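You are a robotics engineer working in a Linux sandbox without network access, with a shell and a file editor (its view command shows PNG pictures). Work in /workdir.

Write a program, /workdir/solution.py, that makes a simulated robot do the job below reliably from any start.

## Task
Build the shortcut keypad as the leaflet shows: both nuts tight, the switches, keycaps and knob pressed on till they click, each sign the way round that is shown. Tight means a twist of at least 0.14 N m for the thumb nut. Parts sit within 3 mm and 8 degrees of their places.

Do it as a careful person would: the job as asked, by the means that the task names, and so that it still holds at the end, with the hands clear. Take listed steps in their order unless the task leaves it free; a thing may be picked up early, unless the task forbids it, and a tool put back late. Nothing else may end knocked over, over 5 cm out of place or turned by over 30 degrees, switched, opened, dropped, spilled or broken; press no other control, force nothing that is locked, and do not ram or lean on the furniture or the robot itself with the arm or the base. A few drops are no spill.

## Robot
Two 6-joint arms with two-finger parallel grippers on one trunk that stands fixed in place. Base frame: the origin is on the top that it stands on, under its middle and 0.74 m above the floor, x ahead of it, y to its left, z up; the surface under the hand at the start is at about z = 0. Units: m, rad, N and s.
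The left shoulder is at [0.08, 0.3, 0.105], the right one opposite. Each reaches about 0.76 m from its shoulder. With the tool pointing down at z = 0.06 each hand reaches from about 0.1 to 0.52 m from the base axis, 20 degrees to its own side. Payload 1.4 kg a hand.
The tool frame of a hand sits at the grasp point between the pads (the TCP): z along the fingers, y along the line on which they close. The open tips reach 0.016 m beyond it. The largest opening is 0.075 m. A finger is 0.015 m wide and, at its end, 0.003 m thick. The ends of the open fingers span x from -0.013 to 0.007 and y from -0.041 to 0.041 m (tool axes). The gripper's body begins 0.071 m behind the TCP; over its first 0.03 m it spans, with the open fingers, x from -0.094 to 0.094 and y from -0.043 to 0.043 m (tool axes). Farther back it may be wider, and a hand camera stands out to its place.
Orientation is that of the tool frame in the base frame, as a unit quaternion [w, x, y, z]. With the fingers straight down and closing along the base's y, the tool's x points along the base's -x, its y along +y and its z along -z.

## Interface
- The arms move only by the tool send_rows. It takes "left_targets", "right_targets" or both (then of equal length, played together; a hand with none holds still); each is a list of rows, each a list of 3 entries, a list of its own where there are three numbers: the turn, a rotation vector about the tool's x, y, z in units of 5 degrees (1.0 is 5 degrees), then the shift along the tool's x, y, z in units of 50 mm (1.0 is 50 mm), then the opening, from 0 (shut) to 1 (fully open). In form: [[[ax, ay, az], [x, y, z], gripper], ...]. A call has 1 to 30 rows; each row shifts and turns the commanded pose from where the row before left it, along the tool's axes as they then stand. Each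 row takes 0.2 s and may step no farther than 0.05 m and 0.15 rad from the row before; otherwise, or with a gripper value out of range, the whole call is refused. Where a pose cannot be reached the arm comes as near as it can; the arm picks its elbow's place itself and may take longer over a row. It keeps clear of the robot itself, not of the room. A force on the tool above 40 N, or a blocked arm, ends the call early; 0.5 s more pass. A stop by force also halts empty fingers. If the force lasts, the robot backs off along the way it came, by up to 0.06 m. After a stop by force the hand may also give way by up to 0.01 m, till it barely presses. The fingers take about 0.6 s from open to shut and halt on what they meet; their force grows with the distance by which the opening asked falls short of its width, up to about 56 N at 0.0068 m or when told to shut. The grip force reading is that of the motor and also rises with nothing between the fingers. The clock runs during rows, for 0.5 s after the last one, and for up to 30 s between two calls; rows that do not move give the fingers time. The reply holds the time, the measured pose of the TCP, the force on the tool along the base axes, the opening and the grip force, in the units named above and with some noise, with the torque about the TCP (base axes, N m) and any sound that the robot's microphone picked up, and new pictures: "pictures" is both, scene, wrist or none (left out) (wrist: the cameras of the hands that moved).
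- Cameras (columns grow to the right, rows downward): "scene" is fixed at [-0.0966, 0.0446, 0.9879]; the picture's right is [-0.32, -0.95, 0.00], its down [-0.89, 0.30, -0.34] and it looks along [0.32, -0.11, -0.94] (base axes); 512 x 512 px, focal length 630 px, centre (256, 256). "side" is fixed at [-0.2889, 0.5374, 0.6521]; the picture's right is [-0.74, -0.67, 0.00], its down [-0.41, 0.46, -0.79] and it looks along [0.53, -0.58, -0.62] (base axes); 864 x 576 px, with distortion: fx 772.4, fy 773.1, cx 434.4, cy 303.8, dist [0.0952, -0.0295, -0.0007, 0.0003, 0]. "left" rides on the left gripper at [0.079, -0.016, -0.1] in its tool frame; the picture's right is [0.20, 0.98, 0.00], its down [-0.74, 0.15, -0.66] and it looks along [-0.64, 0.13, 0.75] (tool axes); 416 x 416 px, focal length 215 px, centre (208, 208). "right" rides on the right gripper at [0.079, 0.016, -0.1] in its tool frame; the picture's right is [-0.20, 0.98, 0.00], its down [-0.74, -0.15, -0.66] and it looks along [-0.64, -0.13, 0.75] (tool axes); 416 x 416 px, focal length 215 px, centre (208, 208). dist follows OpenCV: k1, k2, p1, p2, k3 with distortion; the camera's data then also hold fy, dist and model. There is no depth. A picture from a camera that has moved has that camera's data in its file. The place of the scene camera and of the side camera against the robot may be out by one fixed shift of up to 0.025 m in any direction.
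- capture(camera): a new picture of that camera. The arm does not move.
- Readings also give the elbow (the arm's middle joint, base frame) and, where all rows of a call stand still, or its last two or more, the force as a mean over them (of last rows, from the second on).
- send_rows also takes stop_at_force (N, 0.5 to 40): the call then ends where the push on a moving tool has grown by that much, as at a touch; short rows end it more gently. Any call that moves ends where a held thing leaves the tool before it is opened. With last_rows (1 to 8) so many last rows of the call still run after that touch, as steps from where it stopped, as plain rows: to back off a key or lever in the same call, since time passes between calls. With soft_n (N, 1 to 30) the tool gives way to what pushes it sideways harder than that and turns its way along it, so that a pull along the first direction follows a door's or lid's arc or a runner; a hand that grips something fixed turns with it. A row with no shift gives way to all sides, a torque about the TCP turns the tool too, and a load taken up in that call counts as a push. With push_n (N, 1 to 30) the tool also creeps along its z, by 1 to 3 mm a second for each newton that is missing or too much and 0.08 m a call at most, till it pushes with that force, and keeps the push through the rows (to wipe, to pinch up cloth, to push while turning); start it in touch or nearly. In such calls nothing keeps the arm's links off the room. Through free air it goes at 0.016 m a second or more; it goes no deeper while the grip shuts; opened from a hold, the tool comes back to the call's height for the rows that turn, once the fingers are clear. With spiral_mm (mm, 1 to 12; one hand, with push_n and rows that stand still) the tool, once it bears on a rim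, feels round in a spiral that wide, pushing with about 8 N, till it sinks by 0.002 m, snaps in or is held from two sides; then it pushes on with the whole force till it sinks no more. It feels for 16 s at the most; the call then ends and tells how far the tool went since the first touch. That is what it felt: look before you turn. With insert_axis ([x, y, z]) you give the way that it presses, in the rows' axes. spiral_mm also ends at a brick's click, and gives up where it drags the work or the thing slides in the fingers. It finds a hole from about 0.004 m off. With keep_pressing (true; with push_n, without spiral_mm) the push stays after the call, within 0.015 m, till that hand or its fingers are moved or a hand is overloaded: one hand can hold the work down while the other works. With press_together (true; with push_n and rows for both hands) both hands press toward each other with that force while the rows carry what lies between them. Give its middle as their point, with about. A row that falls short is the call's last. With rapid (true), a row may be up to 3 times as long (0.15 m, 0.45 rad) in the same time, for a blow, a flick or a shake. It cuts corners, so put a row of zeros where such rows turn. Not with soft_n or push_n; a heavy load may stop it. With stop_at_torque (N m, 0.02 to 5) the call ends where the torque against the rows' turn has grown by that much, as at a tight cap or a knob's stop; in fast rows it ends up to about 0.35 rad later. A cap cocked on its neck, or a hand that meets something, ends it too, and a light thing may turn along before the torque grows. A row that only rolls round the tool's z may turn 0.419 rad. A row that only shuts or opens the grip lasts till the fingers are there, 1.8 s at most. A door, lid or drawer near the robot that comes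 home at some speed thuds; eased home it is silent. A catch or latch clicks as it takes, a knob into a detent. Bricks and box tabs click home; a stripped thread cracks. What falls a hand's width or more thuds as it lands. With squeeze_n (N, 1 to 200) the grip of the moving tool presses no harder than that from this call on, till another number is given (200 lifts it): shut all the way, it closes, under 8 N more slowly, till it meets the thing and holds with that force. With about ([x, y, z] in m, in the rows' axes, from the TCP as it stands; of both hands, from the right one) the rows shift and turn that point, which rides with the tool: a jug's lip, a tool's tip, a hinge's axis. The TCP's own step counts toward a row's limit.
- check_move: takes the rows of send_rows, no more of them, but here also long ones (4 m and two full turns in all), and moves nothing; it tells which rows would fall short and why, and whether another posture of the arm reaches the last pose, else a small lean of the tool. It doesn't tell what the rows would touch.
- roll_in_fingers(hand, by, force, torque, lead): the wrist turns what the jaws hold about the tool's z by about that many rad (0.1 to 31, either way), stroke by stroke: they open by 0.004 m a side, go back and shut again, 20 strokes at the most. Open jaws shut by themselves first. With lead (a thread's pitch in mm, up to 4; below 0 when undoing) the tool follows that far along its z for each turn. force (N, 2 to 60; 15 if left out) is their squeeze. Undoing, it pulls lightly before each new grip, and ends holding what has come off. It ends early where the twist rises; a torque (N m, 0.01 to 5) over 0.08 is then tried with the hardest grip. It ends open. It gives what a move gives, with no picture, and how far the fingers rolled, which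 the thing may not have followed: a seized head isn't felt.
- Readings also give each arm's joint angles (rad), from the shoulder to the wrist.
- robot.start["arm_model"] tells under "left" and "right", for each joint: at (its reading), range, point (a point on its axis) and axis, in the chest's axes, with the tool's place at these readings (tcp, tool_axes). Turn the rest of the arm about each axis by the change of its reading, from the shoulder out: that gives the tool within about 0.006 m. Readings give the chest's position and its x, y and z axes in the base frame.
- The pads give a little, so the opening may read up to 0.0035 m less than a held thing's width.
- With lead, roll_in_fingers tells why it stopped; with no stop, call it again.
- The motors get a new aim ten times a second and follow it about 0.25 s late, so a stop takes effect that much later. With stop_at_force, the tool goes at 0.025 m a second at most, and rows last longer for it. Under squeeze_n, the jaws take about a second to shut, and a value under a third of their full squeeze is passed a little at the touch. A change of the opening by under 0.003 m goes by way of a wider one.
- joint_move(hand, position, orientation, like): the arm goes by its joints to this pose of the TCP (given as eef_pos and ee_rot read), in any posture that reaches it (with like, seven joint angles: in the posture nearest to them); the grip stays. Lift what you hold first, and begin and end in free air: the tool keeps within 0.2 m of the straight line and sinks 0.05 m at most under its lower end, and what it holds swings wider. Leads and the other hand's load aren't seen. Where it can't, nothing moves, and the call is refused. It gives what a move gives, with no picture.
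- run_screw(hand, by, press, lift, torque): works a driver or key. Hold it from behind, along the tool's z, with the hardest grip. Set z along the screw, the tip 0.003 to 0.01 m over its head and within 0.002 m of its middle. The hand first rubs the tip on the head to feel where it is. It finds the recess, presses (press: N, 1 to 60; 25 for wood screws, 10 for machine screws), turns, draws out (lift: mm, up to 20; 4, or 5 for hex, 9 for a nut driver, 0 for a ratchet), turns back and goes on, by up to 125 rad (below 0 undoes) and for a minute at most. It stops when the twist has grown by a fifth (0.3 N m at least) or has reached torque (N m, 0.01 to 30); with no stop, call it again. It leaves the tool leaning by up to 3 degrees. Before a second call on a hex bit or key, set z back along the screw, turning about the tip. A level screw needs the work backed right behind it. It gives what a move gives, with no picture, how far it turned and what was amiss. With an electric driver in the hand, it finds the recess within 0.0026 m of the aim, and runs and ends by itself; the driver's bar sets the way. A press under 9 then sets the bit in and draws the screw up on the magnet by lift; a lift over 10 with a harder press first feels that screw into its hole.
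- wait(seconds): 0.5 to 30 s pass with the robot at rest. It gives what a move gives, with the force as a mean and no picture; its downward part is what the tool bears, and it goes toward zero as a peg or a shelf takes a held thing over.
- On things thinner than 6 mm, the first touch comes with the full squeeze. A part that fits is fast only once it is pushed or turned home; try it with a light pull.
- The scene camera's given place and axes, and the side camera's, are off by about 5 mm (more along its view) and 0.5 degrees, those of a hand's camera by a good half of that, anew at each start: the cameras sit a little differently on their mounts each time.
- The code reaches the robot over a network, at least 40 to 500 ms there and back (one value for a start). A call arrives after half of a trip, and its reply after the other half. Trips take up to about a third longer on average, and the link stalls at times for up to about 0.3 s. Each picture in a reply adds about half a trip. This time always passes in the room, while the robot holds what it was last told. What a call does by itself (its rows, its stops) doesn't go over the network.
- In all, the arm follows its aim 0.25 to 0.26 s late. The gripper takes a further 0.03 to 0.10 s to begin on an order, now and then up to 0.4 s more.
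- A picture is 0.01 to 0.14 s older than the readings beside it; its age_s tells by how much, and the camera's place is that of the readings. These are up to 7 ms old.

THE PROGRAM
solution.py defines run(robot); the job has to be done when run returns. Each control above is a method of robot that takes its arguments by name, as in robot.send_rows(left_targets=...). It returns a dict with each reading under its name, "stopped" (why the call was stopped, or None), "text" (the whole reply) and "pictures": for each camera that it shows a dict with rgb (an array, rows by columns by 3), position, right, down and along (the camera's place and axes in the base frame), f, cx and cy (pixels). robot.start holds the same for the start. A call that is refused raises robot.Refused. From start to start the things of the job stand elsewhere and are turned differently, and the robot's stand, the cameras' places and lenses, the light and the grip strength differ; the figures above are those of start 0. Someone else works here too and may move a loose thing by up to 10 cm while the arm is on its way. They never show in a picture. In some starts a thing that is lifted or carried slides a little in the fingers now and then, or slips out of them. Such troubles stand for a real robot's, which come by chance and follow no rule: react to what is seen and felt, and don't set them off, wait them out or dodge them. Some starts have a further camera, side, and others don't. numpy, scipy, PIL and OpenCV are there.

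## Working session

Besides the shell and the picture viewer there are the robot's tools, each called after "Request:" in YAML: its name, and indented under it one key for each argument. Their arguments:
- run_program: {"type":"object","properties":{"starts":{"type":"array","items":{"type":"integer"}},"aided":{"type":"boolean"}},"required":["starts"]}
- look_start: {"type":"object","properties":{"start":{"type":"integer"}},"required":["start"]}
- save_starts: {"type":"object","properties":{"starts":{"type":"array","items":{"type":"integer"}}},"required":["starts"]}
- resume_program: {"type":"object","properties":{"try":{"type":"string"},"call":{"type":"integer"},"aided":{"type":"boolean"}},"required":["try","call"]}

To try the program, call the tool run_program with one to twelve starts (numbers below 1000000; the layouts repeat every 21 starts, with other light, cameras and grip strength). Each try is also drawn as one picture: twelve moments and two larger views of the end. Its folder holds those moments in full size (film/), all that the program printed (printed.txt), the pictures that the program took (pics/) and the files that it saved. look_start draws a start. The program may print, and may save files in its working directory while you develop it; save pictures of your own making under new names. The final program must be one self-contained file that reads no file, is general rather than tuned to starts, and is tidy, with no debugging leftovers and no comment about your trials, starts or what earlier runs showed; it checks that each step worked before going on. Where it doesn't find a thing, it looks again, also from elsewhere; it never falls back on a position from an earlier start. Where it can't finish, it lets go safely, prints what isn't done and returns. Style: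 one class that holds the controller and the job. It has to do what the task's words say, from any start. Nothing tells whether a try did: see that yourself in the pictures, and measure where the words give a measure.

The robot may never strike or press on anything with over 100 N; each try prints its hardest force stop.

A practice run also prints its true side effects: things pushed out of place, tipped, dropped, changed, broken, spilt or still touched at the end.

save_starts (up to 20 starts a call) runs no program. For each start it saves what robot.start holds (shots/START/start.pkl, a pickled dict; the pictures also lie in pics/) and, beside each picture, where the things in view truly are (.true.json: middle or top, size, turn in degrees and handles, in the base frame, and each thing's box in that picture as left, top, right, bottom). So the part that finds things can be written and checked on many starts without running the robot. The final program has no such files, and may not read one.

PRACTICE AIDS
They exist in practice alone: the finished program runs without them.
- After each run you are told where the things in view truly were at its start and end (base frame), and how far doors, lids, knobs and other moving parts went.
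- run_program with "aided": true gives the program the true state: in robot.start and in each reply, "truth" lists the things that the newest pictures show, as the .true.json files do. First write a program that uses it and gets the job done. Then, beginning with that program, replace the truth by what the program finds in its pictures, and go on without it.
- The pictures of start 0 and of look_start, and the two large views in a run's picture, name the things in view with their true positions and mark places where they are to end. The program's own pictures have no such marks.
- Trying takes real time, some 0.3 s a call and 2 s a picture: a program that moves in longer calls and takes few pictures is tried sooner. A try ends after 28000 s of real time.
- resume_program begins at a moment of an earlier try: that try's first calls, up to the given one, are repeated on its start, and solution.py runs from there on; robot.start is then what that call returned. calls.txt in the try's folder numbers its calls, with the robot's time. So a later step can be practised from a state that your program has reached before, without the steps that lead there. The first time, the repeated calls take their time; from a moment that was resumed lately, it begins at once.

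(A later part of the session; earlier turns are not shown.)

```bash
cd /workdir; cat src/20_arm.py src/30_camera.py
```

```text
class Stuck(Exception):
    """The job cannot go on."""


class Mishap(Exception):
    """A step went wrong and may be tried again."""


class KeypadBuilder:
    """The controller of both arms, and the job."""

    def __init__(self, robot):
        self.robot = robot
        self.reply = robot.start
        self.arms = [self.make_arm('left', 1), self.make_arm('right', -1)]
        self.sounds = []
        self.clicks = 0
        self.sprung = False
        self.views = []
        self.things = leaflet()
        self.base, self.board, self.plate = self.things[:3]
        self.nuts = self.things[3:5]
        self.base.slot, self.base.done = np.eye(4), True
        self.fixtures = []
        self.clutter = cKDTree(np.empty((0, 2)))
        self.table = (0.26, 0.0), (0.32, 0.7)
        self.rear = level(0.6)
        self.busy = None

    shove = None  # DEV
    def note(self, *what): pass  # DEV

    # ------------------------------------------------------------------ kinematics

    def make_arm(self, name, side):
        start = self.robot.start
        model, picture = start['arm_model'][name], start['pictures'][name]
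        chest = np.array([0, 0, start['chest position'][2]])
        home = np.array(model['at'])[JOINTS]
        tool_axes = Rotation.from_matrix(np.array(model['tool_axes']).T).as_matrix()
        camera_axes = np.c_[picture['right'], picture['down'], picture['along']]
        camera = frame(Rotation.from_matrix(camera_axes).as_matrix(), picture['position'])
        tcp = frame(tool_axes, model['tcp'] + chest)
        lens = np.array([[picture['f'], 0, picture['cx'] - 0.5],
                         [0, picture['f'], picture['cy'] - 0.5], [0, 0, 1]])
        return Record(name=name, side=side, home=home, limits=np.array(model['range'])[JOINTS],
                      points=np.array(model['point'])[JOINTS] + chest,
                      axes=unit(np.array(model['axis'])[JOINTS]), tcp=tcp, lens=lens,
                      mount=inv(tcp) @ camera, errors=USUAL_ERRORS.copy(), motor=home.copy(),
                      link=home.copy(), aim=home.copy(), opening=1.0, gap=FULL_GAP, load=None, hold=None)

    @staticmethod
    def chain(arm, joints):
        """The tool's pose as the motors tell it, with each joint's axis and a point on it."""
        spins = turn(arm.axes * (joints - arm.home)[..., None])
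        steps = frame(spins, arm.points - (spins @ arm.points[..., None])[..., 0])
        poses = np.stack(list(itertools.accumulate(np.moveaxis(steps, -3, 0), np.matmul)), -3)
        axes = (poses[..., :3, :3] @ arm.axes[..., None])[..., 0]
        points = (poses[..., :3, :3] @ arm.points[..., None])[..., 0] + poses[..., :3, 3]
        return poses[..., 5, :, :] @ arm.tcp, axes, points

    def jacobian(self, arm, joints, offset=np.eye(4)):
        tcp, axes, points = self.chain(arm, joints)
        shifts = np.cross(axes, (tcp @ offset)[..., None, :3, 3] - points)
        return np.swapaxes(np.concatenate([shifts, axes], -1), -1, -2)

    def tool(self, arm, joints=None, errors=None):
        """The tool's true pose: the joints are off, and they sag under the links' weight."""
        joints = arm.link if joints is None else joints
        offset, sag, foot, _ = np.moveaxis(arm.errors if errors is None else errors, -2, 0)
        tcp, axes, points = self.chain(arm, joints)
        middles = points.copy()
        middles[..., 1:3, :] = (points[..., 1:3, :] + points[..., 2:4, :]) / 2
        middles[..., 5, :] = (tcp @ [-0.04, 0, -0.12, 1])[..., :3]
        beyond = np.triu(np.tile(LINK_MASSES, (6, 1)))
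        levers = beyond @ middles - beyond.sum(1)[:, None] * points
        torques = (axes * np.cross(levers, [0, 0, -9.81])).sum(-1)
        return twist(foot) @ self.chain(arm, joints + offset + sag * torques)[0]

    def solve(self, arm, goal, margin=0.03):
        """The joints that truly put the tool at the goals, and which goals they reach."""
        wrist = goal @ [-0.044, 0, -0.166, 1]
        bearing = np.arctan2(wrist[..., 1] - arm.points[0, 1], wrist[..., 0] - arm.points[0, 0])
        roll = wrap(np.arctan2(-goal[..., 0, 1], goal[..., 1, 1]) - bearing)
        joints = np.stack(np.broadcast_arrays(-bearing * arm.side, 0.3, 1.6, 1.2, 1.57, roll * arm.side), -1)
        for _ in range(12):
            pose = self.tool(arm, joints)
            skew = np.cross(pose[..., :3, :3], goal[..., :3, :3], axis=-2).sum(-1) / 2
            error = np.concatenate([(goal - pose)[..., :3, 3], skew], -1)
            if abs(error).max() < 1e-5:
                break
            jacobian = self.jacobian(arm, joints)
            flipped = np.swapaxes(jacobian, -1, -2)
            step = np.linalg.solve(flipped @ jacobian + 1e-6 * np.eye(6), flipped @ error[..., None])[..., 0]
            joints = joints + step / np.maximum(1, abs(step).max(-1, keepdims=True) / 0.5)
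        inside = (joints > arm.limits[:, 0] + margin) & (joints < arm.limits[:, 1] - margin)
        return joints, inside.all(-1) & (abs(error).max(-1) < 2e-4)

    # ------------------------------------------------------------------ motion

    def read_joints(self, arm):
        """The joint readings, made finer by the reading of the tool's pose."""
        joints = np.array(self.reply[arm.name + '_joint angles'])[JOINTS]
        w, x, y, z = self.reply[arm.name + '_ee_rot']
        pose = self.chain(arm, joints)[0]
        error = np.r_[self.reply[arm.name + '_eef_pos'] - pose[:3, 3],
                      (Rotation.from_quat([x, y, z, w]) * Rotation.from_matrix(pose[:3, :3].T)).as_rotvec()]
        weights = 1 / np.repeat([5e-5, 6e-4], 3)
        system = self.jacobian(arm, joints) * weights[:, None]
        return joints + np.linalg.solve(system.T @ system + np.eye(6) / 5e-4 ** 2, system.T @ (error * weights))

    def steps(self, arm, path):
        """The tool's shift and turn from each joint aim to the next."""
        poses = self.chain(arm, np.array(path))[0]
        return np.array([untwist(step) for step in inv(poses[:-1]) @ poses[1:]]).reshape(-1, 2, 3)

    def command(self, control, arm, path, **options):
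        """Hands joint aims to a control as rows, and counts the clicks of parts that latch or spring out."""
        rows = [[(spin / (5 * DEG)).tolist(), (shift / 0.05).tolist(), arm.opening]
                for shift, spin in self.steps(arm, [arm.aim, *path])]
        try:
            reply = control(**{arm.name + '_targets': rows}, **options)
        except self.robot.Refused as refusal:
            raise Mishap('the robot refused a move: %s' % refusal) from None
        heard = re.findall(r'\w+', reply.get('heard') or '')
        self.sounds += heard
        self.clicks += heard.count('snap') - heard.count('pop')
        self.sprung |= 'pop' in heard
        return reply

    def send(self, arm, path, free=True, look=False, **options):
        """Plays joint aims, one a row.  In free air, a joint cannot trail by more than friction holds."""
        stops = [arm.aim, *path]
        counts = (norm(self.steps(arm, stops), axis=2) / [0.046, 0.142]).max(1) / (3 if options.get('rapid') else 1)
        path = [aim for start, goal, count in zip(stops, path, counts)
                for aim in np.linspace(start, goal, int(count) + 2)[1:]]
        if len(path) + look > 30:
            self.send(arm, path[:24], free, **options)
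            return self.send(arm, path[24:], free, look, **options)
        self.reply = self.command(self.robot.send_rows, arm, path + path[-1:] * look,
                                  pictures='wrist' if look else 'none', **options)
        motor = self.read_joints(arm)
        moved, lag = motor - arm.motor, path[-1] - motor
        short = any('out of reach' in key for key in self.reply)
        if self.reply['stopped']:
            lag = 0 * lag
        elif free or short:
            slid = abs(moved) > 0.003 + 2 * BACKLASH
            lag = np.clip(lag, np.where(slid & (moved > 0), 0.3 * SLIDE, -STICK),
                          np.where(slid & (moved < 0), -0.3 * SLIDE, STICK))
        arm.motor, arm.aim = motor, motor + lag
        arm.link = np.clip(arm.link, motor - BACKLASH, motor + BACKLASH)
        arm.gap = self.reply[arm.name + '_finger_gap']
        if arm.load and arm.gap < arm.load.kind.width - 5 * MM:
            raise Mishap('the %s slipped out of the fingers' % arm.load.name)
        if self.reply['stopped'] and 'stop_at_torque' not in options:
            raise Mishap('the %s arm was stopped: %s' % (arm.name, self.reply['stopped']))
        self.note('short?', [value for key, value in self.reply.items() if 'out of reach' in key])
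        return self.make_view(arm) if look else None

    def route(self, arm, stops, pace=1.0):
        """Aims on straight lines in joint space, the last beyond the goal by what friction will take."""
        last = stops[-1] - ([arm.link] + list(stops))[-2]
        stops, path = [arm.aim, *stops[:-1], stops[-1] + np.tanh(last / 0.01) * (SLIDE + BACKLASH)], []
        for start, goal in zip(stops, stops[1:]):
            count = 20 * (norm(self.steps(arm, np.linspace(start, goal, 21)), axis=2) / [0.04, 0.135]).max()
            path += [*np.linspace(start, goal, int(count / pace) + 2)[1:], goal]
        return path[:-1]

    def glide(self, arm, joints, pace=1.0, **options):
        return self.send(arm, self.route(arm, [joints], pace), rapid=pace > 1, **options)

    def move(self, arm, pose, **options):
        return self.glide(arm, self.above(arm, pose)[0], **options)

    def above(self, arm, pose, rise=0.0):
        """The joints for poses raised by so much; where the wrist would end its range, the tool tips outward."""
        pose = level(0, 0, rise) @ pose
        across = unit(np.cross(pose[..., :3, 3] - arm.points[0], [0, 0, 1]))
        joints, reached = self.solve(arm, pose)
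        for _ in range(6):
            excess = np.clip(joints[..., 3:4] - arm.limits[3, 1] + 0.05, 0, 0.3)
            if excess.max() < 0.015:
                break
            pose = frame(turn(across * excess) @ pose[..., :3, :3], pose[..., :3, 3])
            joints, reached = self.solve(arm, pose)
        return joints, reached

    def grip(self, arm, gap, **options):
        arm.opening = float(np.clip(gap / FULL_GAP, 0, 1))
        return self.send(arm, [arm.aim], free=False, **options)

    def landing(self, arm, offset, height, joints=None):
        """The joints that bring a frame on the tool to a height by the shoulder alone."""
        joints = (arm.link if joints is None else joints).copy()
        for _ in range(3):
            joints[1] += (height - (self.tool(arm, joints) @ offset)[2, 3]) / self.jacobian(arm, joints, offset)[2, 1]
        return joints

    def hover(self, arm, offset, goal, rise, **options):
        """Goes to where the shoulder alone has to sink by so much to bring a frame on the tool to the goal."""
        joints = self.above(arm, goal @ inv(offset))[0]
        return self.glide(arm, self.landing(arm, offset, goal[2, 3] + rise, joints), **options)

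    def trim(self, arm, offset, goal, tolerance, rise=0.0, band=2 * MM, lever=0.0):
        """Nudges single joints past their friction till a frame on the tool would sink onto the goal, from a
        rise that is right within a band.  A turn about z counts by how far it moves the end of the lever."""
        for _ in range(10):
            joints = self.landing(arm, offset, goal[2, 3])
            pose, jacobian = self.tool(arm, joints) @ offset, self.jacobian(arm, joints, offset)
            error = np.r_[(goal - pose)[:3, 3], 0, 0, wrap(heading(goal) - heading(pose))]
            askew = abs(error[5]) * lever > 2 * tolerance
            step, used = np.zeros(6), [0, 1, 2] + [5] * bool(askew)
            if askew or norm(error[:2]) > tolerance:
                step[used] = np.linalg.solve(jacobian[np.ix_(used, used)], error[used])
                step[:3] *= abs(step[:3]) * norm(jacobian[:2, :3], axis=0) * [1, 0, 1] > 0.7 * tolerance
            lift = self.landing(arm, offset, goal[2, 3] + rise, arm.link + step)[1] - arm.link[1]
            step[1] = lift * (abs(lift * jacobian[2, 1]) > band)
            way, lag = np.sign(step), arm.aim - arm.motor
            self.note('  trim', error[[0, 1, 5]] / MM, lift * jacobian[2, 1] / MM, step / MM, lag / MM)
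            if not step.any() or (way * lag > 2.2 * STICK).any():
                break
            slack = way * (arm.link - arm.motor) + BACKLASH
            nudge = np.maximum(way * lag + np.maximum(0.6 * abs(step), 0.3 * SLIDE), SLIDE + slack + abs(step))
            self.send(arm, [arm.motor + np.where(step, way * nudge, lag * [1, 0.3, 0.3, 0.3, 0.3, 0.3])], free=False)

    def sink(self, arm, offset, height, force=0.0):
        """Takes a frame on the tool to a height, and so far beyond that it would push with a force.  Only the
        shoulder moves, so that friction keeps the other joints as they are."""
        height -= force * (self.jacobian(arm, arm.link, offset)[2, 1] ** 2 / STIFFNESS[1] + 0.45 * MM)
        start = arm.motor + (arm.aim - arm.motor) * [0.6, 1, 0, 0.3, 0.3, 0.3]
        end, shoulder = start.copy(), self.landing(arm, offset, height)[1]
        end[1] = shoulder + SLIDE[1] * np.sign(shoulder - arm.link[1])
        count = int(abs(height - (self.tool(arm) @ offset)[2, 3]) / (3.5 * MM)) + 2
        self.send(arm, np.linspace(start, end, count), free=False)

    def descend(self, arm, offset, height, past):
        """Sinks till a frame on the tool bears on what it should meet at a height, or is so far past it; gives
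        how far past it has got."""
        for force in np.arange(4, 20, 2.5):
            self.sink(arm, offset, height, force)
            push = self.reply[arm.name + '_wrist_force'][2]
            sunk = height - (self.tool(arm) @ offset)[2, 3] - GIVE * push
            if push > 3.3 or sunk > past:
                break
        self.note('descend', sunk / MM, force, push)
        return sunk

    def press(self, arm, pose, force, pace=0.12, aside=(0, 0), **options):
        """Aims at a pose and so far beyond it that the tool pushes down, and maybe aside, with a force."""
        joints = self.above(arm, pose)[0]
        torques = [*aside, -force] @ self.jacobian(arm, joints)[:3]
        return self.glide(arm, joints + torques * (1 / STIFFNESS + arm.errors[1]), pace, free=False, **options)

    # ------------------------------------------------------------------ pictures

    def make_view(self, arm):
        view = Record(arm=arm, image=np.asarray(self.reply['pictures'][arm.name]['rgb'], np.float32),
                      joints=arm.link.copy(), gap=arm.gap)
        self.place_view(view)
        return view

    def place_view(self, view):
        """Works out where a picture was taken from, and which of its pixels the gripper leaves free."""
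        arm = view.arm
        view.tool = self.tool(arm, view.joints)
        view.camera = view.tool @ twist(arm.errors[3]) @ arm.mount
        view.free = np.zeros(view.image.shape[:2], np.uint8)
        view.free[3:int(0.69 * len(view.free)), 3:-3] = 1
        for side, pair in itertools.product((-1, 1), zip(FINGER_SECTIONS, FINGER_SECTIONS[1:])):
            corners = [[x, side * (view.gap / 2 + y), z] for z, low, high, thick in pair
                       for x in (low - MM, high + MM) for y in (-0.6 * MM, thick + MM)]
            self.cover(view, carry(view.tool, np.array(corners) + [0, 0, MM]))

    @staticmethod
    def project(view, points):
        seen = carry(inv(view.camera), points) @ view.arm.lens.T
        return seen[..., :2] / np.maximum(seen[..., 2:], 1e-3)

    def cover(self, view, points):
        hull = cv2.convexHull(self.project(view, points).clip(-2000, 2000).astype(np.float32))
        cv2.fillConvexPoly(view.free, hull.round().astype(np.int32), 0)

    @staticmethod
    def flatten(view, plane, size, pixel):
        """The picture as if seen from straight above a plane (rows along y), and each pixel's worth."""
        width, height = size
        to_plane = np.array([[pixel, 0, -pixel * (width - 1) / 2], [0, pixel, -pixel * (height - 1) / 2],
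                             [0, 0, 0], [0, 0, 1]])
        to_camera = (inv(view.camera) @ plane @ to_plane)[:3]
        warp = view.arm.lens @ to_camera
        image = cv2.warpPerspective(view.image, warp, size, flags=cv2.WARP_INVERSE_MAP | cv2.INTER_CUBIC)
        free = cv2.warpPerspective(view.free, warp, size, flags=cv2.WARP_INVERSE_MAP | cv2.INTER_NEAREST)
        columns, rows = np.arange(width, dtype=np.float32), np.arange(height, dtype=np.float32)[:, None]
        x, y, z = (a * columns + b * rows + c for a, b, c in to_camera.astype(np.float32))
        distance = np.sqrt(x * x + y * y + z * z)
        above = (inv(plane) @ view.camera)[2, 3]
        return image, free * (z > 0) * (distance < 0.45) * np.float32(above * 0.25 ** 2) / distance ** 3

    def find_edges(self, view, points, tangents, reach):
        """For points of a model: how far off the best edge lies, along which normal, and how clear it is."""
        pixels = self.project(view, points)
        along = unit(self.project(view, points + 1e-4 * tangents) - pixels)
        normals = np.c_[along[:, 1], -along[:, 0]]
        offsets = np.arange(-reach - 1, reach + 1.01, 0.25)
        grid = pixels[:, None] + normals[:, None] * offsets[:, None]
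        profile = sum(cv2.remap(view.image, (grid + shift * along[:, None]).astype(np.float32), None,
                                cv2.INTER_CUBIC) for shift in (-0.8, 0, 0.8)) / 3
        slope, offsets = norm(profile[:, 4:] - profile[:, :-4], axis=2), offsets[3:-3]
        before, middle, after = slope[:, :-2], slope[:, 1:-1], slope[:, 2:]
        merit = (middle >= before) * (middle > after) * np.sqrt(middle) * np.exp(-0.5 * (offsets / reach) ** 2)
        best = np.arange(len(points)), merit.argmax(1)
        fraction = (before - after)[best] / np.minimum((before - 2 * middle + after)[best], -1e-6) / 2
        weight = (merit[best] > 0) * middle[best] / (middle[best] + 10)
        return offsets[best[1]] + 0.25 * fraction.clip(-1, 1), normals, weight

    def visible(self, view, shape, poses):
        """The pixels of a shape's edge points at these poses, and which of them the camera can see."""
        pixels = self.project(view, carry(poses, shape[:, :3])).clip(0, len(view.free) - 1)
        column, row = np.moveaxis(pixels.round().astype(int), -1, 0)
        sight = (inv(poses) @ view.camera)[..., None, :3, 3] - shape[:, :3]
        outline = (sight * shape[:, 6:9]).sum(-1) * (sight * shape[:, 9:]).sum(-1) < 0
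        return pixels, outline & (view.free[row, column] > 0)

    def score(self, views, shape, poses, blur=1.0):
        """How well a shape's edges lie on the pictures' edges at each of the poses, from 0 to 1."""
        total, count = 0.0, 0.05 * len(shape)
        for view in views:
            smooth = cv2.GaussianBlur(view.image, (0, 0), blur) * blur
            pixels, seen = self.visible(view, shape, poses)
            along = unit(self.project(view, carry(poses, shape[:, :3] + 1e-4 * shape[:, 3:6])) - pixels)
            down, right = (cv2.remap(slope, pixels.astype(np.float32), None, cv2.INTER_LINEAR)
                           for slope in np.gradient(smooth, axis=(0, 1)))
            across = norm(right * along[..., 1:] - down * along[..., :1], axis=-1)
            aslant = norm(right * along[..., :1] + down * along[..., 1:], axis=-1)
            total = total + (seen * np.sqrt(across / (across + 2 * aslant + 4))).sum(-1)
            count = count + seen.sum(-1)
        return (total / count) ** 2

    def search(self, views, shape, poses, spread, blur=1.0):
        """Fits a shape from the best of many rough poses; gives the pose and its score."""
        scores = np.concatenate([self.score(views, shape, part, blur)
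                                 for part in np.array_split(poses, len(poses) // 2000 + 1)])
        fits = np.array([self.track(views, shape, poses[i], spread, (3, 2, 1.5, 1.5)) for i in np.argsort(-scores)[:3]])
        scores = self.score(views, shape, fits, 0.7)
        return fits[scores.argmax()], scores.max()

    def track(self, views, shape, pose, spread, reaches):
        """Fits a shape's edges to the pictures.  The spread (mm and degrees, in the shape's frame) says how
        far the pose may be off."""
        spread = np.asarray(spread) * np.repeat([MM, DEG], 3)
        change = np.zeros(6)
        for reach in reaches:
            slopes, offsets, weights, now = [], [], [], pose @ twist(change * spread)
            for view in views:
                seen = self.visible(view, shape, now)[1]
                if seen.sum() < 4:
                    continue
                offset, normals, weight = self.find_edges(
                    view, carry(now, shape[seen, :3]), shape[seen, 3:6] @ now[:3, :3].T, reach)
                nudged = pose @ twist((change + 1e-3 * np.eye(7, 6, -1)) * spread)
                moved = (self.project(view, carry(nudged, shape[seen, :3])) * normals).sum(-1)
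                slopes.append((moved[1:] - moved[0]).T / 1e-3)
                offsets.append(offset)
                weights.append(weight)
            if not slopes:
                return pose
            slope, offset, weight = np.vstack(slopes), np.concatenate(offsets), np.concatenate(weights)
            step, scale = np.zeros(6), 0.25 * reach
            for _ in range(4):
                trust = weight / (scale ** 2 + (offset - slope @ step) ** 2)
                step = np.linalg.solve(slope.T @ (slope * trust[:, None]) + np.eye(6),
                                       slope.T @ (trust * offset) - change)
            change = change + step
        return pose @ twist(change * spread)

    # ------------------------------------------------------------------ calibration

    def calibrate_mount(self, arm):
        """Finds the camera's place on the hand from the open fingers, which all its pictures have in common."""
        views = [view for view in self.views if view.arm is arm]
        still = Record(arm=arm, image=np.median([view.image for view in views], 0), camera=arm.mount,
                       free=np.ones_like(views[0].free))
        edges = [edge_points((corners + [0, FULL_GAP / 2, 0]) * [1, side * arm.side, 1], [10, 8, 2, 3, 14])
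                 for side, corners in zip((-1, 1), FINGERS)]
        points, tangents = (np.vstack(part) for part in zip(*edges))
        seen = inv(arm.mount)
        shape = np.c_[carry(seen, points), tangents @ seen[:3, :3].T, np.tile(FLAT, (len(points), 1))]
        shifts = level(*grid(span(4.5, 0.75), span(4.5, 0.75), span(12, 1.5)) * MM)
        pose, fitting = self.search([still], shape, arm.mount @ shifts, [1, 1, 3, 0.2, 0.2, 0.2], 1.5)
        arm.mount = arm.mount @ inv(pose) @ arm.mount
        return fitting

    def match_features(self):
        """Pairs of rays from two pictures that point at the same bit of the table or of what lies on it."""
        sift = cv2.SIFT_create(600, contrastThreshold=0.008)
        found, matches = [], []
        for view in self.views:
            middle = view.camera[:2, 3] + 0.1 * view.camera[:2, 2]
            image, worth = self.flatten(view, level(*middle), (560, 560), MM)
            grey = cv2.cvtColor(image, cv2.COLOR_RGB2GRAY).clip(0, 255).astype(np.uint8)
            mask = cv2.erode((worth > 0.2).astype(np.uint8), np.ones((15, 15)), borderValue=0)
            keys = list({key.pt: key for key in sift.detect(grey, mask) if key.size < 16}.values())
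            for key in keys:
                key.angle = 0
            keys, looks = sift.compute(grey, keys)
            if len(keys) > 2:
                places = middle + (np.array([key.pt for key in keys]) - 279.75) * MM
                rays = carry(inv(view.camera), np.c_[places, np.zeros(len(keys))])
                found.append((view, places, rays, np.sqrt(looks / looks.sum(1, keepdims=True))))
        for (a, (_, places, rays, looks)), (b, other) in itertools.combinations(enumerate(found), 2):
            unlike = np.sqrt(np.maximum(2 - 2 * looks @ other[3].T, 0))
            unlike[abs(places[:, None] - other[1]).max(2) > 0.06] = 0.75
            partner, (best, second) = unlike.argmin(1), np.partition(unlike, 1, axis=1).T[:2]
            mutual = unlike.argmin(0)[partner] == np.arange(len(partner))
            for i in np.flatnonzero(mutual & (best < 0.8 * second) & (best < 0.5)):
                matches.append(((a, b), (rays[i], other[2][partner[i]])))
        return [entry[0] for entry in found], *(np.array(part) for part in zip(*matches))

    def calibrate_arms(self):
        """Fits both arms' errors so that matched rays meet, the lowest of them on the table."""
        views, pairs, rays = self.match_features()
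        spread = np.array([ERROR_SPREAD] * 2)
        basis = np.diag(spread.ravel())[spread.ravel() > 0].reshape(-1, *spread.shape)
        state = np.zeros(len(basis))
        for scale in np.array([20, 16, 12, 8, 5, 3, 2, 1.5, 1, 1, 0.7, 0.7, 0.5, 0.5]) * MM:
            nudged = state + 1e-4 * np.eye(len(state) + 1, len(state), -1)
            errors = USUAL_ERRORS + np.tensordot(nudged, basis, 1)
            cameras = np.zeros((len(errors), len(views), 4, 4))
            for arm, own in zip(self.arms, np.moveaxis(errors[:, None], 2, 0)):
                index = [i for i, view in enumerate(views) if view.arm is arm]
                joints = np.array([views[i].joints for i in index])
                cameras[:, index] = self.tool(arm, joints, own) @ twist(own[..., 3, :]) @ arm.mount
            directions = np.einsum('...ij,...j', cameras[:, :, :3, :3][:, pairs], rays)
            slants, eyes = directions[..., :2] / directions[..., 2:], cameras[:, :, :3, 3][:, pairs]
            hits = eyes[..., :2] - slants * eyes[..., 2:]
            apart, parallax = hits[:, :, 0] - hits[:, :, 1], unit(slants[:, :, 0] - slants[:, :, 1])
            misses = np.stack([(apart * parallax).sum(-1),
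                               apart[..., 0] * parallax[..., 1] - apart[..., 1] * parallax[..., 0]], -1)
            sunk, aside = misses[0].T
            height = -sunk / (norm(slants[0, :, 0] - slants[0, :, 1], axis=1) + 1e-9)
            meet = (abs(height - 0.01) < 0.025 + 5 * scale) / (1 + (aside / scale) ** 2) ** 2
            cells = np.unique((hits[0, :, 0] // 0.02).clip(-99, 99) @ [1000, 1], return_inverse=True)[1]
            meet = meet / (1 + np.bincount(cells, meet)[cells] / 15)
            low = meet / (1 + (sunk / (scale * np.where(sunk > 0, 4, 1))) ** 2) ** 2
            weight = np.c_[low, meet].ravel() / max(scale / 2, 0.5 * MM) ** 2
            slope = (misses[1:] - misses[0]).reshape(len(state), -1).T / 1e-4
            state = state - np.linalg.solve(slope.T @ (slope * weight[:, None]) + np.eye(len(state)),
                                            slope.T @ (weight * misses[0].ravel()) + state)
        for arm, own in zip(self.arms, USUAL_ERRORS + np.tensordot(state, basis, 1)):
            arm.errors = own
        return np.mean(abs(aside) < MM)

    def calibrate(self):
        fingers = [self.calibrate_mount(arm) for arm in self.arms]
        for _ in range(2):
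            for view in self.views:
                self.place_view(view)
            agreeing = self.calibrate_arms()
        for view in self.views:
            self.place_view(view)
        return fingers, agreeing

    def survey(self):
        for arm in self.arms:
            self.views.append(self.send(arm, [arm.aim], look=True))
            self.glide(arm, PARK)
        for arm in self.arms:
            for joints in SURVEY:
                self.views.append(self.glide(arm, np.array(joints), look=True))
            self.glide(arm, PARK)
```

```bash
cd /workdir; cat src/40_find.py src/50_plan.py
```

```text
    # ------------------------------------------------------------------ finding the parts

    def chart(self, views, middle, half, pixel, floor=0.0):
        """A map of what lies on a floor round a point, with the direction of its edges as a doubled angle."""
        size = tuple(int(2 * extent / pixel) for extent in np.broadcast_to(half, 2))
        total, edges, weight = 0.0, 0.0, 1e-12
        for view in views:
            image, worth = self.flatten(view, level(*middle, floor + 9 * MM), size, pixel)
            worth = cv2.erode(worth.astype(np.float32), np.ones((3, 3))) ** 4
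            down, right = np.gradient(image, axis=(0, 1))
            field = ((down - 1j * right) ** 2).sum(2) / ((down ** 2 + right ** 2).sum(2) + 50)
            total, edges, weight = total + image * worth[..., None], edges + field * worth, weight + worth
        places = np.stack(np.meshgrid(*(pixel * (np.arange(n) - (n - 1) / 2) for n in size)), -1) + middle
        image, edges = (total / weight[..., None]).clip(0, 255).astype(np.uint8), edges / weight
        offsets = np.add.outer(1j * span(15 * MM, pixel), span(15 * MM, pixel))
        ring = np.exp(-0.5 * ((abs(offsets) - 9.5 * MM) / (2.5 * MM)) ** 2 + 2j * np.angle(offsets))
        arcs = [ring * np.exp(6 * np.cos(np.angle(offsets) - angle * DEG)) for angle in range(0, 360, 45)]
        closed = np.sort([-correlate(edges, arc / abs(arc).sum()) for arc in arcs], 0)
        return Record(image=image, plain=cv2.medianBlur(image, 7), edges=edges, seen=weight > 1e-5, places=places,
                      pixel=pixel, floor=floor, spots=cv2.GaussianBlur(closed[:3].mean(0), (0, 0), 1))

    @staticmethod
    def peaks(response, chart, count):
        """The rows and columns of a map's highest peaks."""
        highest = maximum_filter(response, int(20 * MM / chart.pixel))
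        rows, columns = np.nonzero((response == highest) & (response > 0) & chart.seen)
        best = np.argsort(-response[rows, columns])[:count]
        return rows[best], columns[best]

    def spot_small(self, thing, chart):
        """Rough poses where the map has the part's colour inside a small outline, and how closed that is."""
        free = ~self.taken(chart.places, thing, chart.floor > 0)
        best = self.peaks(chart.spots * likeness(chart.plain, thing.colours) * free - 0.04, chart, 5)
        return zip(level(*chart.places[best].T, chart.floor), np.minimum(chart.spots[best] / 0.3, 1) ** 0.5)

    def spot_long(self, thing, chart):
        """Rough poses where the map has the part's colour and edges that run like its outline."""
        kind, alike = thing.kind, likeness(chart.image, thing.colours) * chart.seen
        x, y = np.meshgrid(*[span(0.135, chart.pixel)] * 2)
        yaws, responses = np.arange(0, 360 if kind is BASE else 180, 3) * DEG, []
        for yaw in yaws:
            own = np.stack([x, y], -1) @ turn([0, 0, yaw])[:2, :2]
            past = abs(own - kind.middle[:2]) - kind.half[:2]
            outline = np.exp(-0.5 * (past.max(2) / (3 * MM)) ** 2 + 2j * yaw) * np.where(past.argmax(2), 1, -2)
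            outside = (abs(own - kind.patch.middle[:2]) - kind.patch.half[:2]).max(2)
            body = (outside < 0) - 0.5 * ((outside > 0) & (outside < kind.patch.half[1] / 2))
            responses.append(correlate(chart.edges, outline / abs(outline).sum()).clip(0)
                             * correlate(alike, body / body.sum()).clip(0))
        best = self.peaks(np.max(responses, 0), chart, 3)
        height = chart.floor + 5 * MM * (kind is not BASE)
        return level(*chart.places[best].T, height, yaws[np.argmax(responses, 0)[best]])

    @staticmethod
    def under(places, thing):
        own = (places - thing.pose[:2, 3]) @ thing.pose[:2, :2]
        return (abs(own - thing.kind.middle[:2]) < thing.kind.half[:2] + 4 * MM).all(-1)

    def taken(self, places, sought, on_keypad=False):
        """Which places, on the table or on the keypad, belong to other parts or to the leaflet."""
        taken = ~self.under(places, self.base) if on_keypad else (places - self.rear[:2, 3]) @ self.rear[:2, 0] > 0
        for thing in self.things:
            if thing is not sought and thing.pose is not None and not (on_keypad and thing.kind.long):
                taken = taken | self.under(places, thing)
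        return taken

    def best_views(self, views, point, count):
        worths = np.array([self.flatten(view, level(*point), (5, 5), 4 * MM)[1].min() for view in views])
        return [views[i] for i in np.argsort(-worths)[:count] if worths[i] > 0.3 * worths.max()]

    def examine_small(self, thing, views, rough, closed=1.0):
        """Fits a small part near a rough pose, also lying over if it may have tumbled.  The fit tells how sure
        it is, from 0 to 1."""
        views, fits = self.best_views(views, rough[:3, 3], 3), [Record(sure=0.0)]
        for form in thing.forms[:None if thing.upset else 1] if views else []:
            x, y, yaw = grid(span(6, 1.5), span(6, 1.5), np.arange(0, 360 / (form.kind.turns or 360), 15))
            poses = level(rough[0, 3] + x * MM, rough[1, 3] + y * MM, rough[2, 3], yaw * DEG)
            found = [self.search([view], form.shape, poses, [2, 2, 0.5, 0.1, 0.1, 8]) for view in views]
            sures = [closed * score * self.coloured(thing, form.kind, [view], pose)
                     for view, (pose, score) in zip(views, found)]
            fits.append(Record(**vars(form), sure=np.mean(sorted(sures)[-2:]), pose=found[np.argmax(sures)][0]))
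        return max(fits, key=lambda fit: fit.sure)

    def examine_long(self, thing, views, rough):
        """The same for a long part, which may lie raised or aslant."""
        views = [view for view in views if self.visible(view, thing.shape, rough)[1].sum() > 40]
        views = sorted(views, key=lambda view: norm(view.camera[:3, 3] - rough[:3, 3]))[:4]
        if not views:
            return Record(sure=0.0)
        flat = thing.kind is BASE
        x, y, z, yaw = grid(span(8, 2), span(8 if flat else 4, 2), [0] if flat else [-5, 0, 5], span(2, 2))
        spread = [3, 3, 1, 0.3, 0.3, 2] if flat else [3, 3, 4, 10, 3, 2]
        pose, score = self.search(views, thing.shape, rough @ level(x * MM, y * MM, z * MM, yaw * DEG), spread, 1.3)
        for pitch in (-24, 24) if not flat else ():
            other = self.search(views, thing.shape, pose @ level((pitch + span(2, 1)) * MM), spread)
            if other[1] > 1.05 * score:
                pose, score = other
                break
        return Record(sure=score * self.coloured(thing, thing.kind, views, pose), pose=pose)

    def coloured(self, thing, kind, views, pose):
        """How well the pictures show a part's colour where the part would be."""
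        length, width = (kind.patch.half[:2] * 1.6 / MM).astype(int)
        plane = pose @ level(*kind.patch.middle[:2], min(kind.top, 9 * MM))
        patches = [self.flatten(view, plane, (length, width), MM) for view in views]
        colours = np.vstack([image[worth > 0] for image, worth in patches])
        return np.percentile(likeness(colours, thing.colours), 70) if len(colours) > 20 else 0.0

    def find(self, thing, views, chart):
        """All that may be the part on a map.  What a hand has gone to in vain before counts for less."""
        if thing.kind.long:
            fits = [self.examine_long(thing, views, rough @ level(yaw=yaw))
                    for rough in self.spot_long(thing, chart) for yaw in (0, np.pi)[:1 + (thing.kind is BOARD)]]
        else:
            fits = [self.examine_small(thing, views, *spot) for spot in self.spot_small(thing, chart)]
        for fit, tool in itertools.product(fits, thing.tried):
            if fit.sure and norm((fit.pose - tool)[:2, 3]) < 15 * MM:
                fit.sure *= 0.88
        return [fit for fit in fits if fit.sure > (0.33 if thing.kind.long else 0.2)]

    @staticmethod
    def adopt(thing, fits):
        """Takes the surest of the fits for a part; gives whether there is one."""
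        if fits:
            vars(thing).update(vars(max(fits, key=lambda fit: fit.sure)))
        return bool(fits)

    def assign(self, things, options):
        """Gives each part one of its fits, so that no two share a place and all together are surest."""
        places = np.array([fit.pose[:2, 3] for fits in options for fit in fits]).reshape(-1, 2)
        places = [place for i, place in enumerate(places) if (norm(places[:i] - place, axis=1) > 14 * MM).all()]
        table = [[[fit for fit in fits if norm(fit.pose[:2, 3] - place) < 14 * MM] for place in places]
                 for fits in options]
        merits = [[max([fit.sure - 0.2 for fit in fits], default=0) for fits in row] for row in table]
        for row, column in zip(*linear_sum_assignment(merits, maximize=True)):
            self.adopt(things[row], table[row][column])

    def find_parts(self):
        """Finds what it can in the survey, and what else stands on the table."""
        wide = self.chart(self.views, *self.table, 3 * MM)
        self.find_robot()
        for thing in (self.plate, self.board, self.base):
            if not self.adopt(thing, self.find(thing, self.views, wide)) and not self.locate(thing):
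                raise Stuck('the %s is nowhere to be seen' % thing.name)
            if thing is self.plate:
                self.find_neighbours(wide)
        near = self.chart(self.views, *self.table, 1.5 * MM)
        self.assign(self.things[3:], [self.find(thing, self.views, near) for thing in self.things[3:]])
        grey = cv2.cvtColor(wide.image, cv2.COLOR_RGB2GRAY)
        known = maximum_filter(self.taken(wide.places, None), 3)
        self.clutter = cKDTree(wide.places[(grey < 0.72 * cv2.medianBlur(grey, 15)) & wide.seen & ~known])

    def find_robot(self):
        """Notes where the robot's mast and feet stand: as poses, half sizes and radii of rounded boxes."""
        views = [view for view in self.views if self.visible(view, MAST, np.eye(4))[1].sum() > 25]
        rough = level(*grid(span(21, 3), span(21, 3)) * MM)
        mast = self.search(views, MAST, rough, [3, 3, 1, 0.1, 0.1, 0.1], 1.3)[0]
        for height, radius in (0.05, 0.051), (0.1, 0.036), (0.4, 0.025):
            self.fixtures.append((mast, [0, 0, height], radius))
        for arm in self.arms:
            foot = twist(arm.errors[2]) @ level(*arm.points[0, :2])
            self.fixtures += [(foot, [0.033, 0.1, 0.003], 0), (foot, [0, 0, 0.14], 0.04)]

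    def find_neighbours(self, chart):
        """Notes the leaflet, which leans behind the plate, and the next kit, where this one's table ends."""
        white, (x, y) = chart.image.min(2).astype(np.float32), self.plate.pose[:2, 3]
        feet = level(*grid(x + np.arange(30, 130, 2) * MM, y, 0, span(14, 1) * DEG))
        lines = [carry(feet, grid(side * MM, span(0.18, 0.005), 0).T)[..., :2] for side in (5, -5)]
        beyond, before = (cv2.remap(white, np.float32((line - chart.places[0, 0]) / chart.pixel), None,
                                    cv2.INTER_LINEAR) for line in lines)
        self.rear = feet[np.median(beyond - before, 1).argmax()]
        self.table = (0.26, y + 0.06), (0.32, 0.45)
        self.fixtures += [(self.rear @ twist([0, 0, 0, 0, 0.5, 0]) @ level(0.05, 0, 0.15), [0.05, 0.27, 0.17], 0),
                          (level(0.36, y - 0.75), [0.16, 0.36, 0.06], 0), (level(0.36, y - 0.9), [0.16, 0.36, 0.11], 0)]

    def locate(self, thing):
        """Looks for a part again: round where it was, then all over the table, then from other places.  One
        that has been dropped may also lie on the keypad."""
        rounds = [(self.views, self.table, aside) for aside in (0.12, -0.2)]
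        if thing.pose is not None:
            middle = thing.pose[:2, 3]
            offs = [norm(view.camera[:2, 3] + 0.06 * view.camera[:2, 2] - middle) for view in self.views]
            rounds.insert(0, ([self.views[i] for i in np.argsort(offs)[:5]], (middle, 0.14 + thing.kind.half[0]), 0))
        pixel = (3 if thing.kind.long else 1.5) * MM
        for earlier, area, aside in rounds:
            views = [self.travel(view.arm, view.joints - [aside, 0, 0, 0, 0, aside], look=True)
                     for view in self.views if view in earlier]
            charts = [self.chart(views, *area, pixel)]
            if thing.upset:
                charts += [self.chart(views, self.base.pose[:2, 3], 0.16, pixel, floor * MM) for floor in (12, 25)]
            if self.adopt(thing, [fit for chart in charts for fit in self.find(thing, views, chart)]):
                self.note('located', thing.name, thing.sure, thing.pose[:3, 3] / MM, [form.kind for form in thing.forms].index(thing.kind))
                return True
        thing.pose = None
        return False

    def confirm(self, thing, view):
        """Finds a part in a close picture, near where it was; of its equal poses, keeps the nearest."""
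        examine = self.examine_long if thing.kind.long else self.examine_small
        fit, before = examine(thing, [view], thing.pose), heading(thing.pose)
        self.note('confirm', thing.name, fit.sure, (getattr(fit, 'pose', thing.pose) - thing.pose)[:3, 3] / MM, [form.kind for form in thing.forms].index(getattr(fit, 'kind', thing.kind)), view, getattr(fit, 'shape', thing.shape), getattr(fit, 'pose', thing.pose))
        if fit.sure < (0.26 if thing.kind.long else 0.18):
            return False
        self.adopt(thing, [fit])
        step = 2 * np.pi / (thing.kind.turns or 1000)
        thing.pose = fit.pose @ level(yaw=step * round(wrap(before - heading(fit.pose)) / step))
        return True

    # ------------------------------------------------------------------ planning

    @staticmethod
    def hand_points(gap):
        """Points on the fingers, the four corners of each tip first, and on the gripper's body."""
        heights = np.array([15.2, 8, 0, -8, -17, -32, -48, -68]) * MM
        sections = np.transpose([np.interp(-heights, -FINGER_SECTIONS[:, 0], column) for column in FINGER_SECTIONS.T])
        fingers = [[x, side * (gap / 2 + y), z] for z, low, high, thick in sections
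                   for x in (low, high) for y in (0, thick) for side in (-1, 1)]
        return np.vstack([fingers, grid(span(0.09, 0.03), span(0.04, 0.02), [-0.071, -0.1]).T])

    @staticmethod
    def outside(past):
        """The distance from a box of points that lie so far past each of its sides; negative inside."""
        return norm(past.clip(0), axis=-1) + past.max(-1).clip(None, 0)

    def crowding(self, points, ignored=None, margin=6 * MM):
        """By how many mm sets of points come too near to things, summed over the things."""
        boxes = [(thing.pose @ level(*thing.kind.middle), thing.kind.half, 0) for thing in self.things
                 if thing is not ignored and thing.pose is not None]
        low = points[..., 2] < 0.02
        nearest = np.ones(low.shape)
        nearest[low] = np.hypot(self.clutter.query(points[low][:, :2], distance_upper_bound=margin)[0],
                                (points[low][:, 2] - 0.01).clip(0))
        total = 0.5 * (margin - nearest.min(-1)).clip(0)
        for pose, half, radius in boxes + self.fixtures:
            near = (abs(points - pose[:3, 3]) < abs(pose[:3, :3]) @ half + radius + margin).all(-1)
            past, distance = abs(carry(inv(pose), points[near])) - half, np.ones(near.shape)
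            past = np.c_[self.outside(past[:, :2]) - radius, past[:, 2]]
            distance[near] = self.outside(past)
            total = total + (margin - distance.min(-1)).clip(0)
        return total / MM

    def allowed(self, arm, path):
        """How many of these joint aims in a row the robot would reach."""
        text = self.command(self.robot.check_move, arm, path)['text']
        short = re.search(r'fall short\W+rows? (\d+)', text)
        return len(path) if 'every row is in reach' in text else int(short.group(1)) - 1 if short else 0

    def hub(self, arm, joints):
        """Joints of an upright hand at an easy distance from its shoulder, turned like these."""
        return np.r_[np.clip(joints[0], -1.0, 1.0), PARK[1:5], joints[5]]

    def make_way(self, arm):
        """Parks the other arm."""
        if self.busy not in (None, arm):
            self.travel(self.busy, PARK)

    def travel(self, arm, joints, **options):
        """Goes up, across and down again, by way of an easy distance from the shoulder if things are in the way."""
        self.make_way(arm)
        self.busy = None if joints is PARK else arm
        start, end = (self.above(arm, pose, max(CRUISE - pose[2, 3], 0))[0]
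                      for pose in self.tool(arm, np.array([arm.link, joints])))
        points = self.hand_points(max(arm.gap, arm.opening * FULL_GAP))
        if arm.load:
            kind = arm.load.kind
            points = np.vstack([points, carry(arm.hold, grid(*map(span, kind.half, kind.half)).T + kind.middle)])
        first, last = self.hub(arm, start), self.hub(arm, end)
        ways = [[start, *middle, end] for middle in ([], [first], [last], [first, last])]
        sweeps = [np.vstack([np.linspace(a, b, 9) for a, b in zip(way, way[1:])]) for way in ways]
        costs = [self.crowding(carry(self.tool(arm, sweep), points), arm.load, 0.015).max() + len(way)
                 for way, sweep in zip(ways, sweeps)]
        way = next((ways[i] for i in np.argsort(costs) if self.allowed(arm, sweeps[i]) == len(sweeps[i])), ways[-1])
        stops = [stop for stop, before in zip(way, [arm.link] + way) if abs(stop - before).max() > 0.02]
        stops = [stop for stop in stops if abs(stop - joints).max() > 0.02]
        return self.send(arm, self.route(arm, stops + [joints]), **options)

    def grasps(self, kind):
        """Ways to hold a part: the tool's poses in the part's frame, before and after the grip has set the part
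        straight between the pads, how awkward each is, and which will do to mount it or to roll it upright."""
        if kind is PLATE:
            yaw, pitch, roll, along = grid([0, 180], span(30, 15), span(18, 6), [0, -20, 20])
        else:
            step = 180 if not kind.upright else 90 if kind.turns else 15
            yaw, pitch, roll, along = grid(np.arange(0, 360, step), span(36, 12), span(24, 12), 0)
        shift = kind.handle - (along + 20 * (kind is PLATE)) * MM * np.cos(yaw * DEG)
        poses = []
        for tipped in (roll, roll * (kind is PLATE)):
            lean = frame(turn(np.outer(pitch, [0, DEG, 0])) @ turn(np.outer(tipped, [DEG, 0, 0])), [0, 0, 0])
            spin = level(yaw=yaw * DEG) @ DOWN @ lean @ level(-PAD, 0, 4 * MM - TIP)
            tips = carry(spin, self.hand_points(kind.width)[:8])[..., 2].reshape(-1, 4, 2).min(1)
            poses.append(level(shift, 0, kind.tips - (tips.max(1) if kind is PLATE else tips.min(1))) @ spin)
        blind = (kind is BOARD) * (1 - np.cos(yaw * DEG))
        awkward = (abs(pitch) / 12) ** 1.3 + abs(roll) / 4 + abs(along) / 15 + blind
        plain = (roll == 0) & (abs(pitch) <= 15 * kind.long) if kind.upright else poses[1][:, 0, 2] < -0.5
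        return *poses, awkward, np.flatnonzero(plain)

    def effort(self, arm, thing, tools, opening):
        """What speaks against these poses of the tool; infinite where they are out of reach."""
        joints, reached = self.solve(arm, tools, 0.05)
        effort, joints, tools = np.full(reached.shape, np.inf), joints[reached], tools[reached]
        if reached.any():
            room = np.minimum(joints - arm.limits[:, 0], arm.limits[:, 1] - joints).min(-1)
            points = carry(tools, self.hand_points(thing.kind.width + opening))
            crowded = self.crowding(points, thing) + (0.02 - points[:, 64:, 2].min(1)).clip(0) / MM
            cramped = (0.2 - norm(tools[:, :2, 3] - arm.points[0, :2], axis=-1)).clip(0) * 20
            stretched = 8 * (1.2 - joints[:, 2]).clip(0)
            effort[reached] = 0.6 * crowded + 4 * (0.2 - room).clip(0) + cramped + stretched + 0.2 * abs(joints[:, 0])
        return effort

    def targets(self, thing):
        """The equally good poses of a part on the keypad; for a tumbled one, poses on the table from which it
        topples the rest of a quarter turn."""
        kind = thing.kind
        if not kind.upright:
            tipped = twist([0, 0, 0, 0, -ROLL, 0]) @ level(*-kind.middle)
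            return self.free_spots(thing) @ level(z=-carry(tipped, thing.shape[:, :3])[:, 2].min()) @ tipped
        turns = kind.turns or 12
        return self.base.pose @ level(thing.x, 0, kind.seat, np.arange(turns) * 2 * np.pi / turns)

    def free_spots(self, thing):
        """Poses on the open table where a part can be put down to take a new grip."""
        poses = level(*grid(np.arange(0.14, 0.4, 0.02), span(0.4, 0.02), 0, np.arange(0, 360, 45) * DEG))
        outline = grid(*(span(half + 0.012, 0.018) for half in thing.kind.half[:2]), 0.005).T
        costs = self.crowding(carry(poses, outline), thing, 0.025) + 40 * norm(poses[:, :2, 3] - [0.28, 0], axis=1)
        chosen = []
        for pose in poses[np.argsort(costs)]:
            if len(chosen) < 24 and all(norm(pose - other) > 0.07 for other in chosen):
                chosen.append(pose)
        return np.array(chosen)

    def plan(self, thing):
        """Chooses the arm, the grip and where to bring a part: to the keypad, or first to a free spot."""
        before, after, awkward, plain = self.grasps(thing.kind)
        for tool in thing.tried:
            awkward = awkward + 4 * (norm((thing.pose @ before - tool) * [1, 1, 1, 30], axis=(1, 2)) < 0.25)
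        targets, direct, picks, places, verdicts = self.targets(thing), [], [], [], {}
        for arm in self.arms:
            tools = targets[:, None] @ after[plain]
            placing = sum(self.effort(arm, thing, level(z=rise) @ tools, 6 * MM)
                          for rise in (0, thing.kind.entry - thing.kind.seat))
            if thing.kind in (SWITCH, CAP):
                placing += 9 * abs(tools[..., :3, 1] @ self.base.pose[:3, 0])
            picking = self.effort(arm, thing, thing.pose @ before, OPENING) + awkward
            swings = abs(wrap(heading(targets) - heading(thing.pose))) * (0.7 if thing.kind.long else 0.1)
            direct += [(picking[i] + costs.min(), arm, i, targets[costs.argmin()], thing.kind.upright)
                       for i, costs in zip(plain, placing.T + swings)]
            picks.append(picking)
            places.append(placing.min(0) + awkward[plain])

        def staged():
            spots = self.free_spots(thing)
            onward = np.min([self.effort(arm, thing, spots[:, None] @ after[plain], OPENING) + placing
                             for arm, placing in zip(self.arms, places)], (0, 2))
            if thing.kind is PLATE:
                spots = spots @ frame(inv(levelled(thing.pose))[:3, :3] @ thing.pose[:3, :3],
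                                      [0, 0, PLATE.half[1] * abs(thing.pose[2, 1])])
            for arm, picking in zip(self.arms, picks):
                best = np.argsort(picking)[:40]
                staging = self.effort(arm, thing, spots @ after[best, None], 6 * MM) + onward
                yield from ((picking[i] + 4 + costs.min(), arm, i, spots[costs.argmin()], False)
                            for i, costs in zip(best, staging))

        for limit, more in ((4 + np.min(picks) + np.min(places), list), (np.inf, staged)):
            for cost, arm, i, goal, final in sorted([*direct, *more()], key=lambda option: option[0]):
                tools = thing.pose @ before[i], goal @ after[i]
                if cost < limit and all(self.in_reach(arm, tool, verdicts, 5 * MM) for tool in tools):
                    self.note('plan', thing.name, thing.kind.upright, arm.name, final, cost, awkward[i], len(verdicts), goal[:2, 3] / MM)
                    return Record(arm=arm, grasp=before[i], hold=inv(after[i]), goal=goal, final=final)
        raise Stuck('no hand can reach the %s' % thing.name)

    def in_reach(self, arm, tool, verdicts, margin):
        """Asks the robot whether it would come down to a pose, and a margin past it, without meeting itself."""
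        key = arm.name, tool.tobytes()
        if key not in verdicts:
            self.make_way(arm)
            hover = backed(tool, HOVER)
            poses = [at_height(hover, max(CRUISE, hover[2, 3])), hover, backed(tool, HOVER / 2),
                     *(level(*np.array([[0, 0, -2], [1, 0, 0], [0, 1, 0], [-1, 0, 0], [0, -1, 0]]).T * margin) @ tool)]
            joints, reached = self.above(arm, np.array(poses))
            hub = self.hub(arm, joints[0])
            path = np.vstack([np.linspace(arm.aim, hub, 4)[1:], np.linspace(hub, joints[0], 5)[1:-1], joints])
            verdicts[key] = reached.all() and self.solve(arm, tool, 0.015)[1] and self.allowed(arm, path) == len(path)
        return verdicts[key]
```

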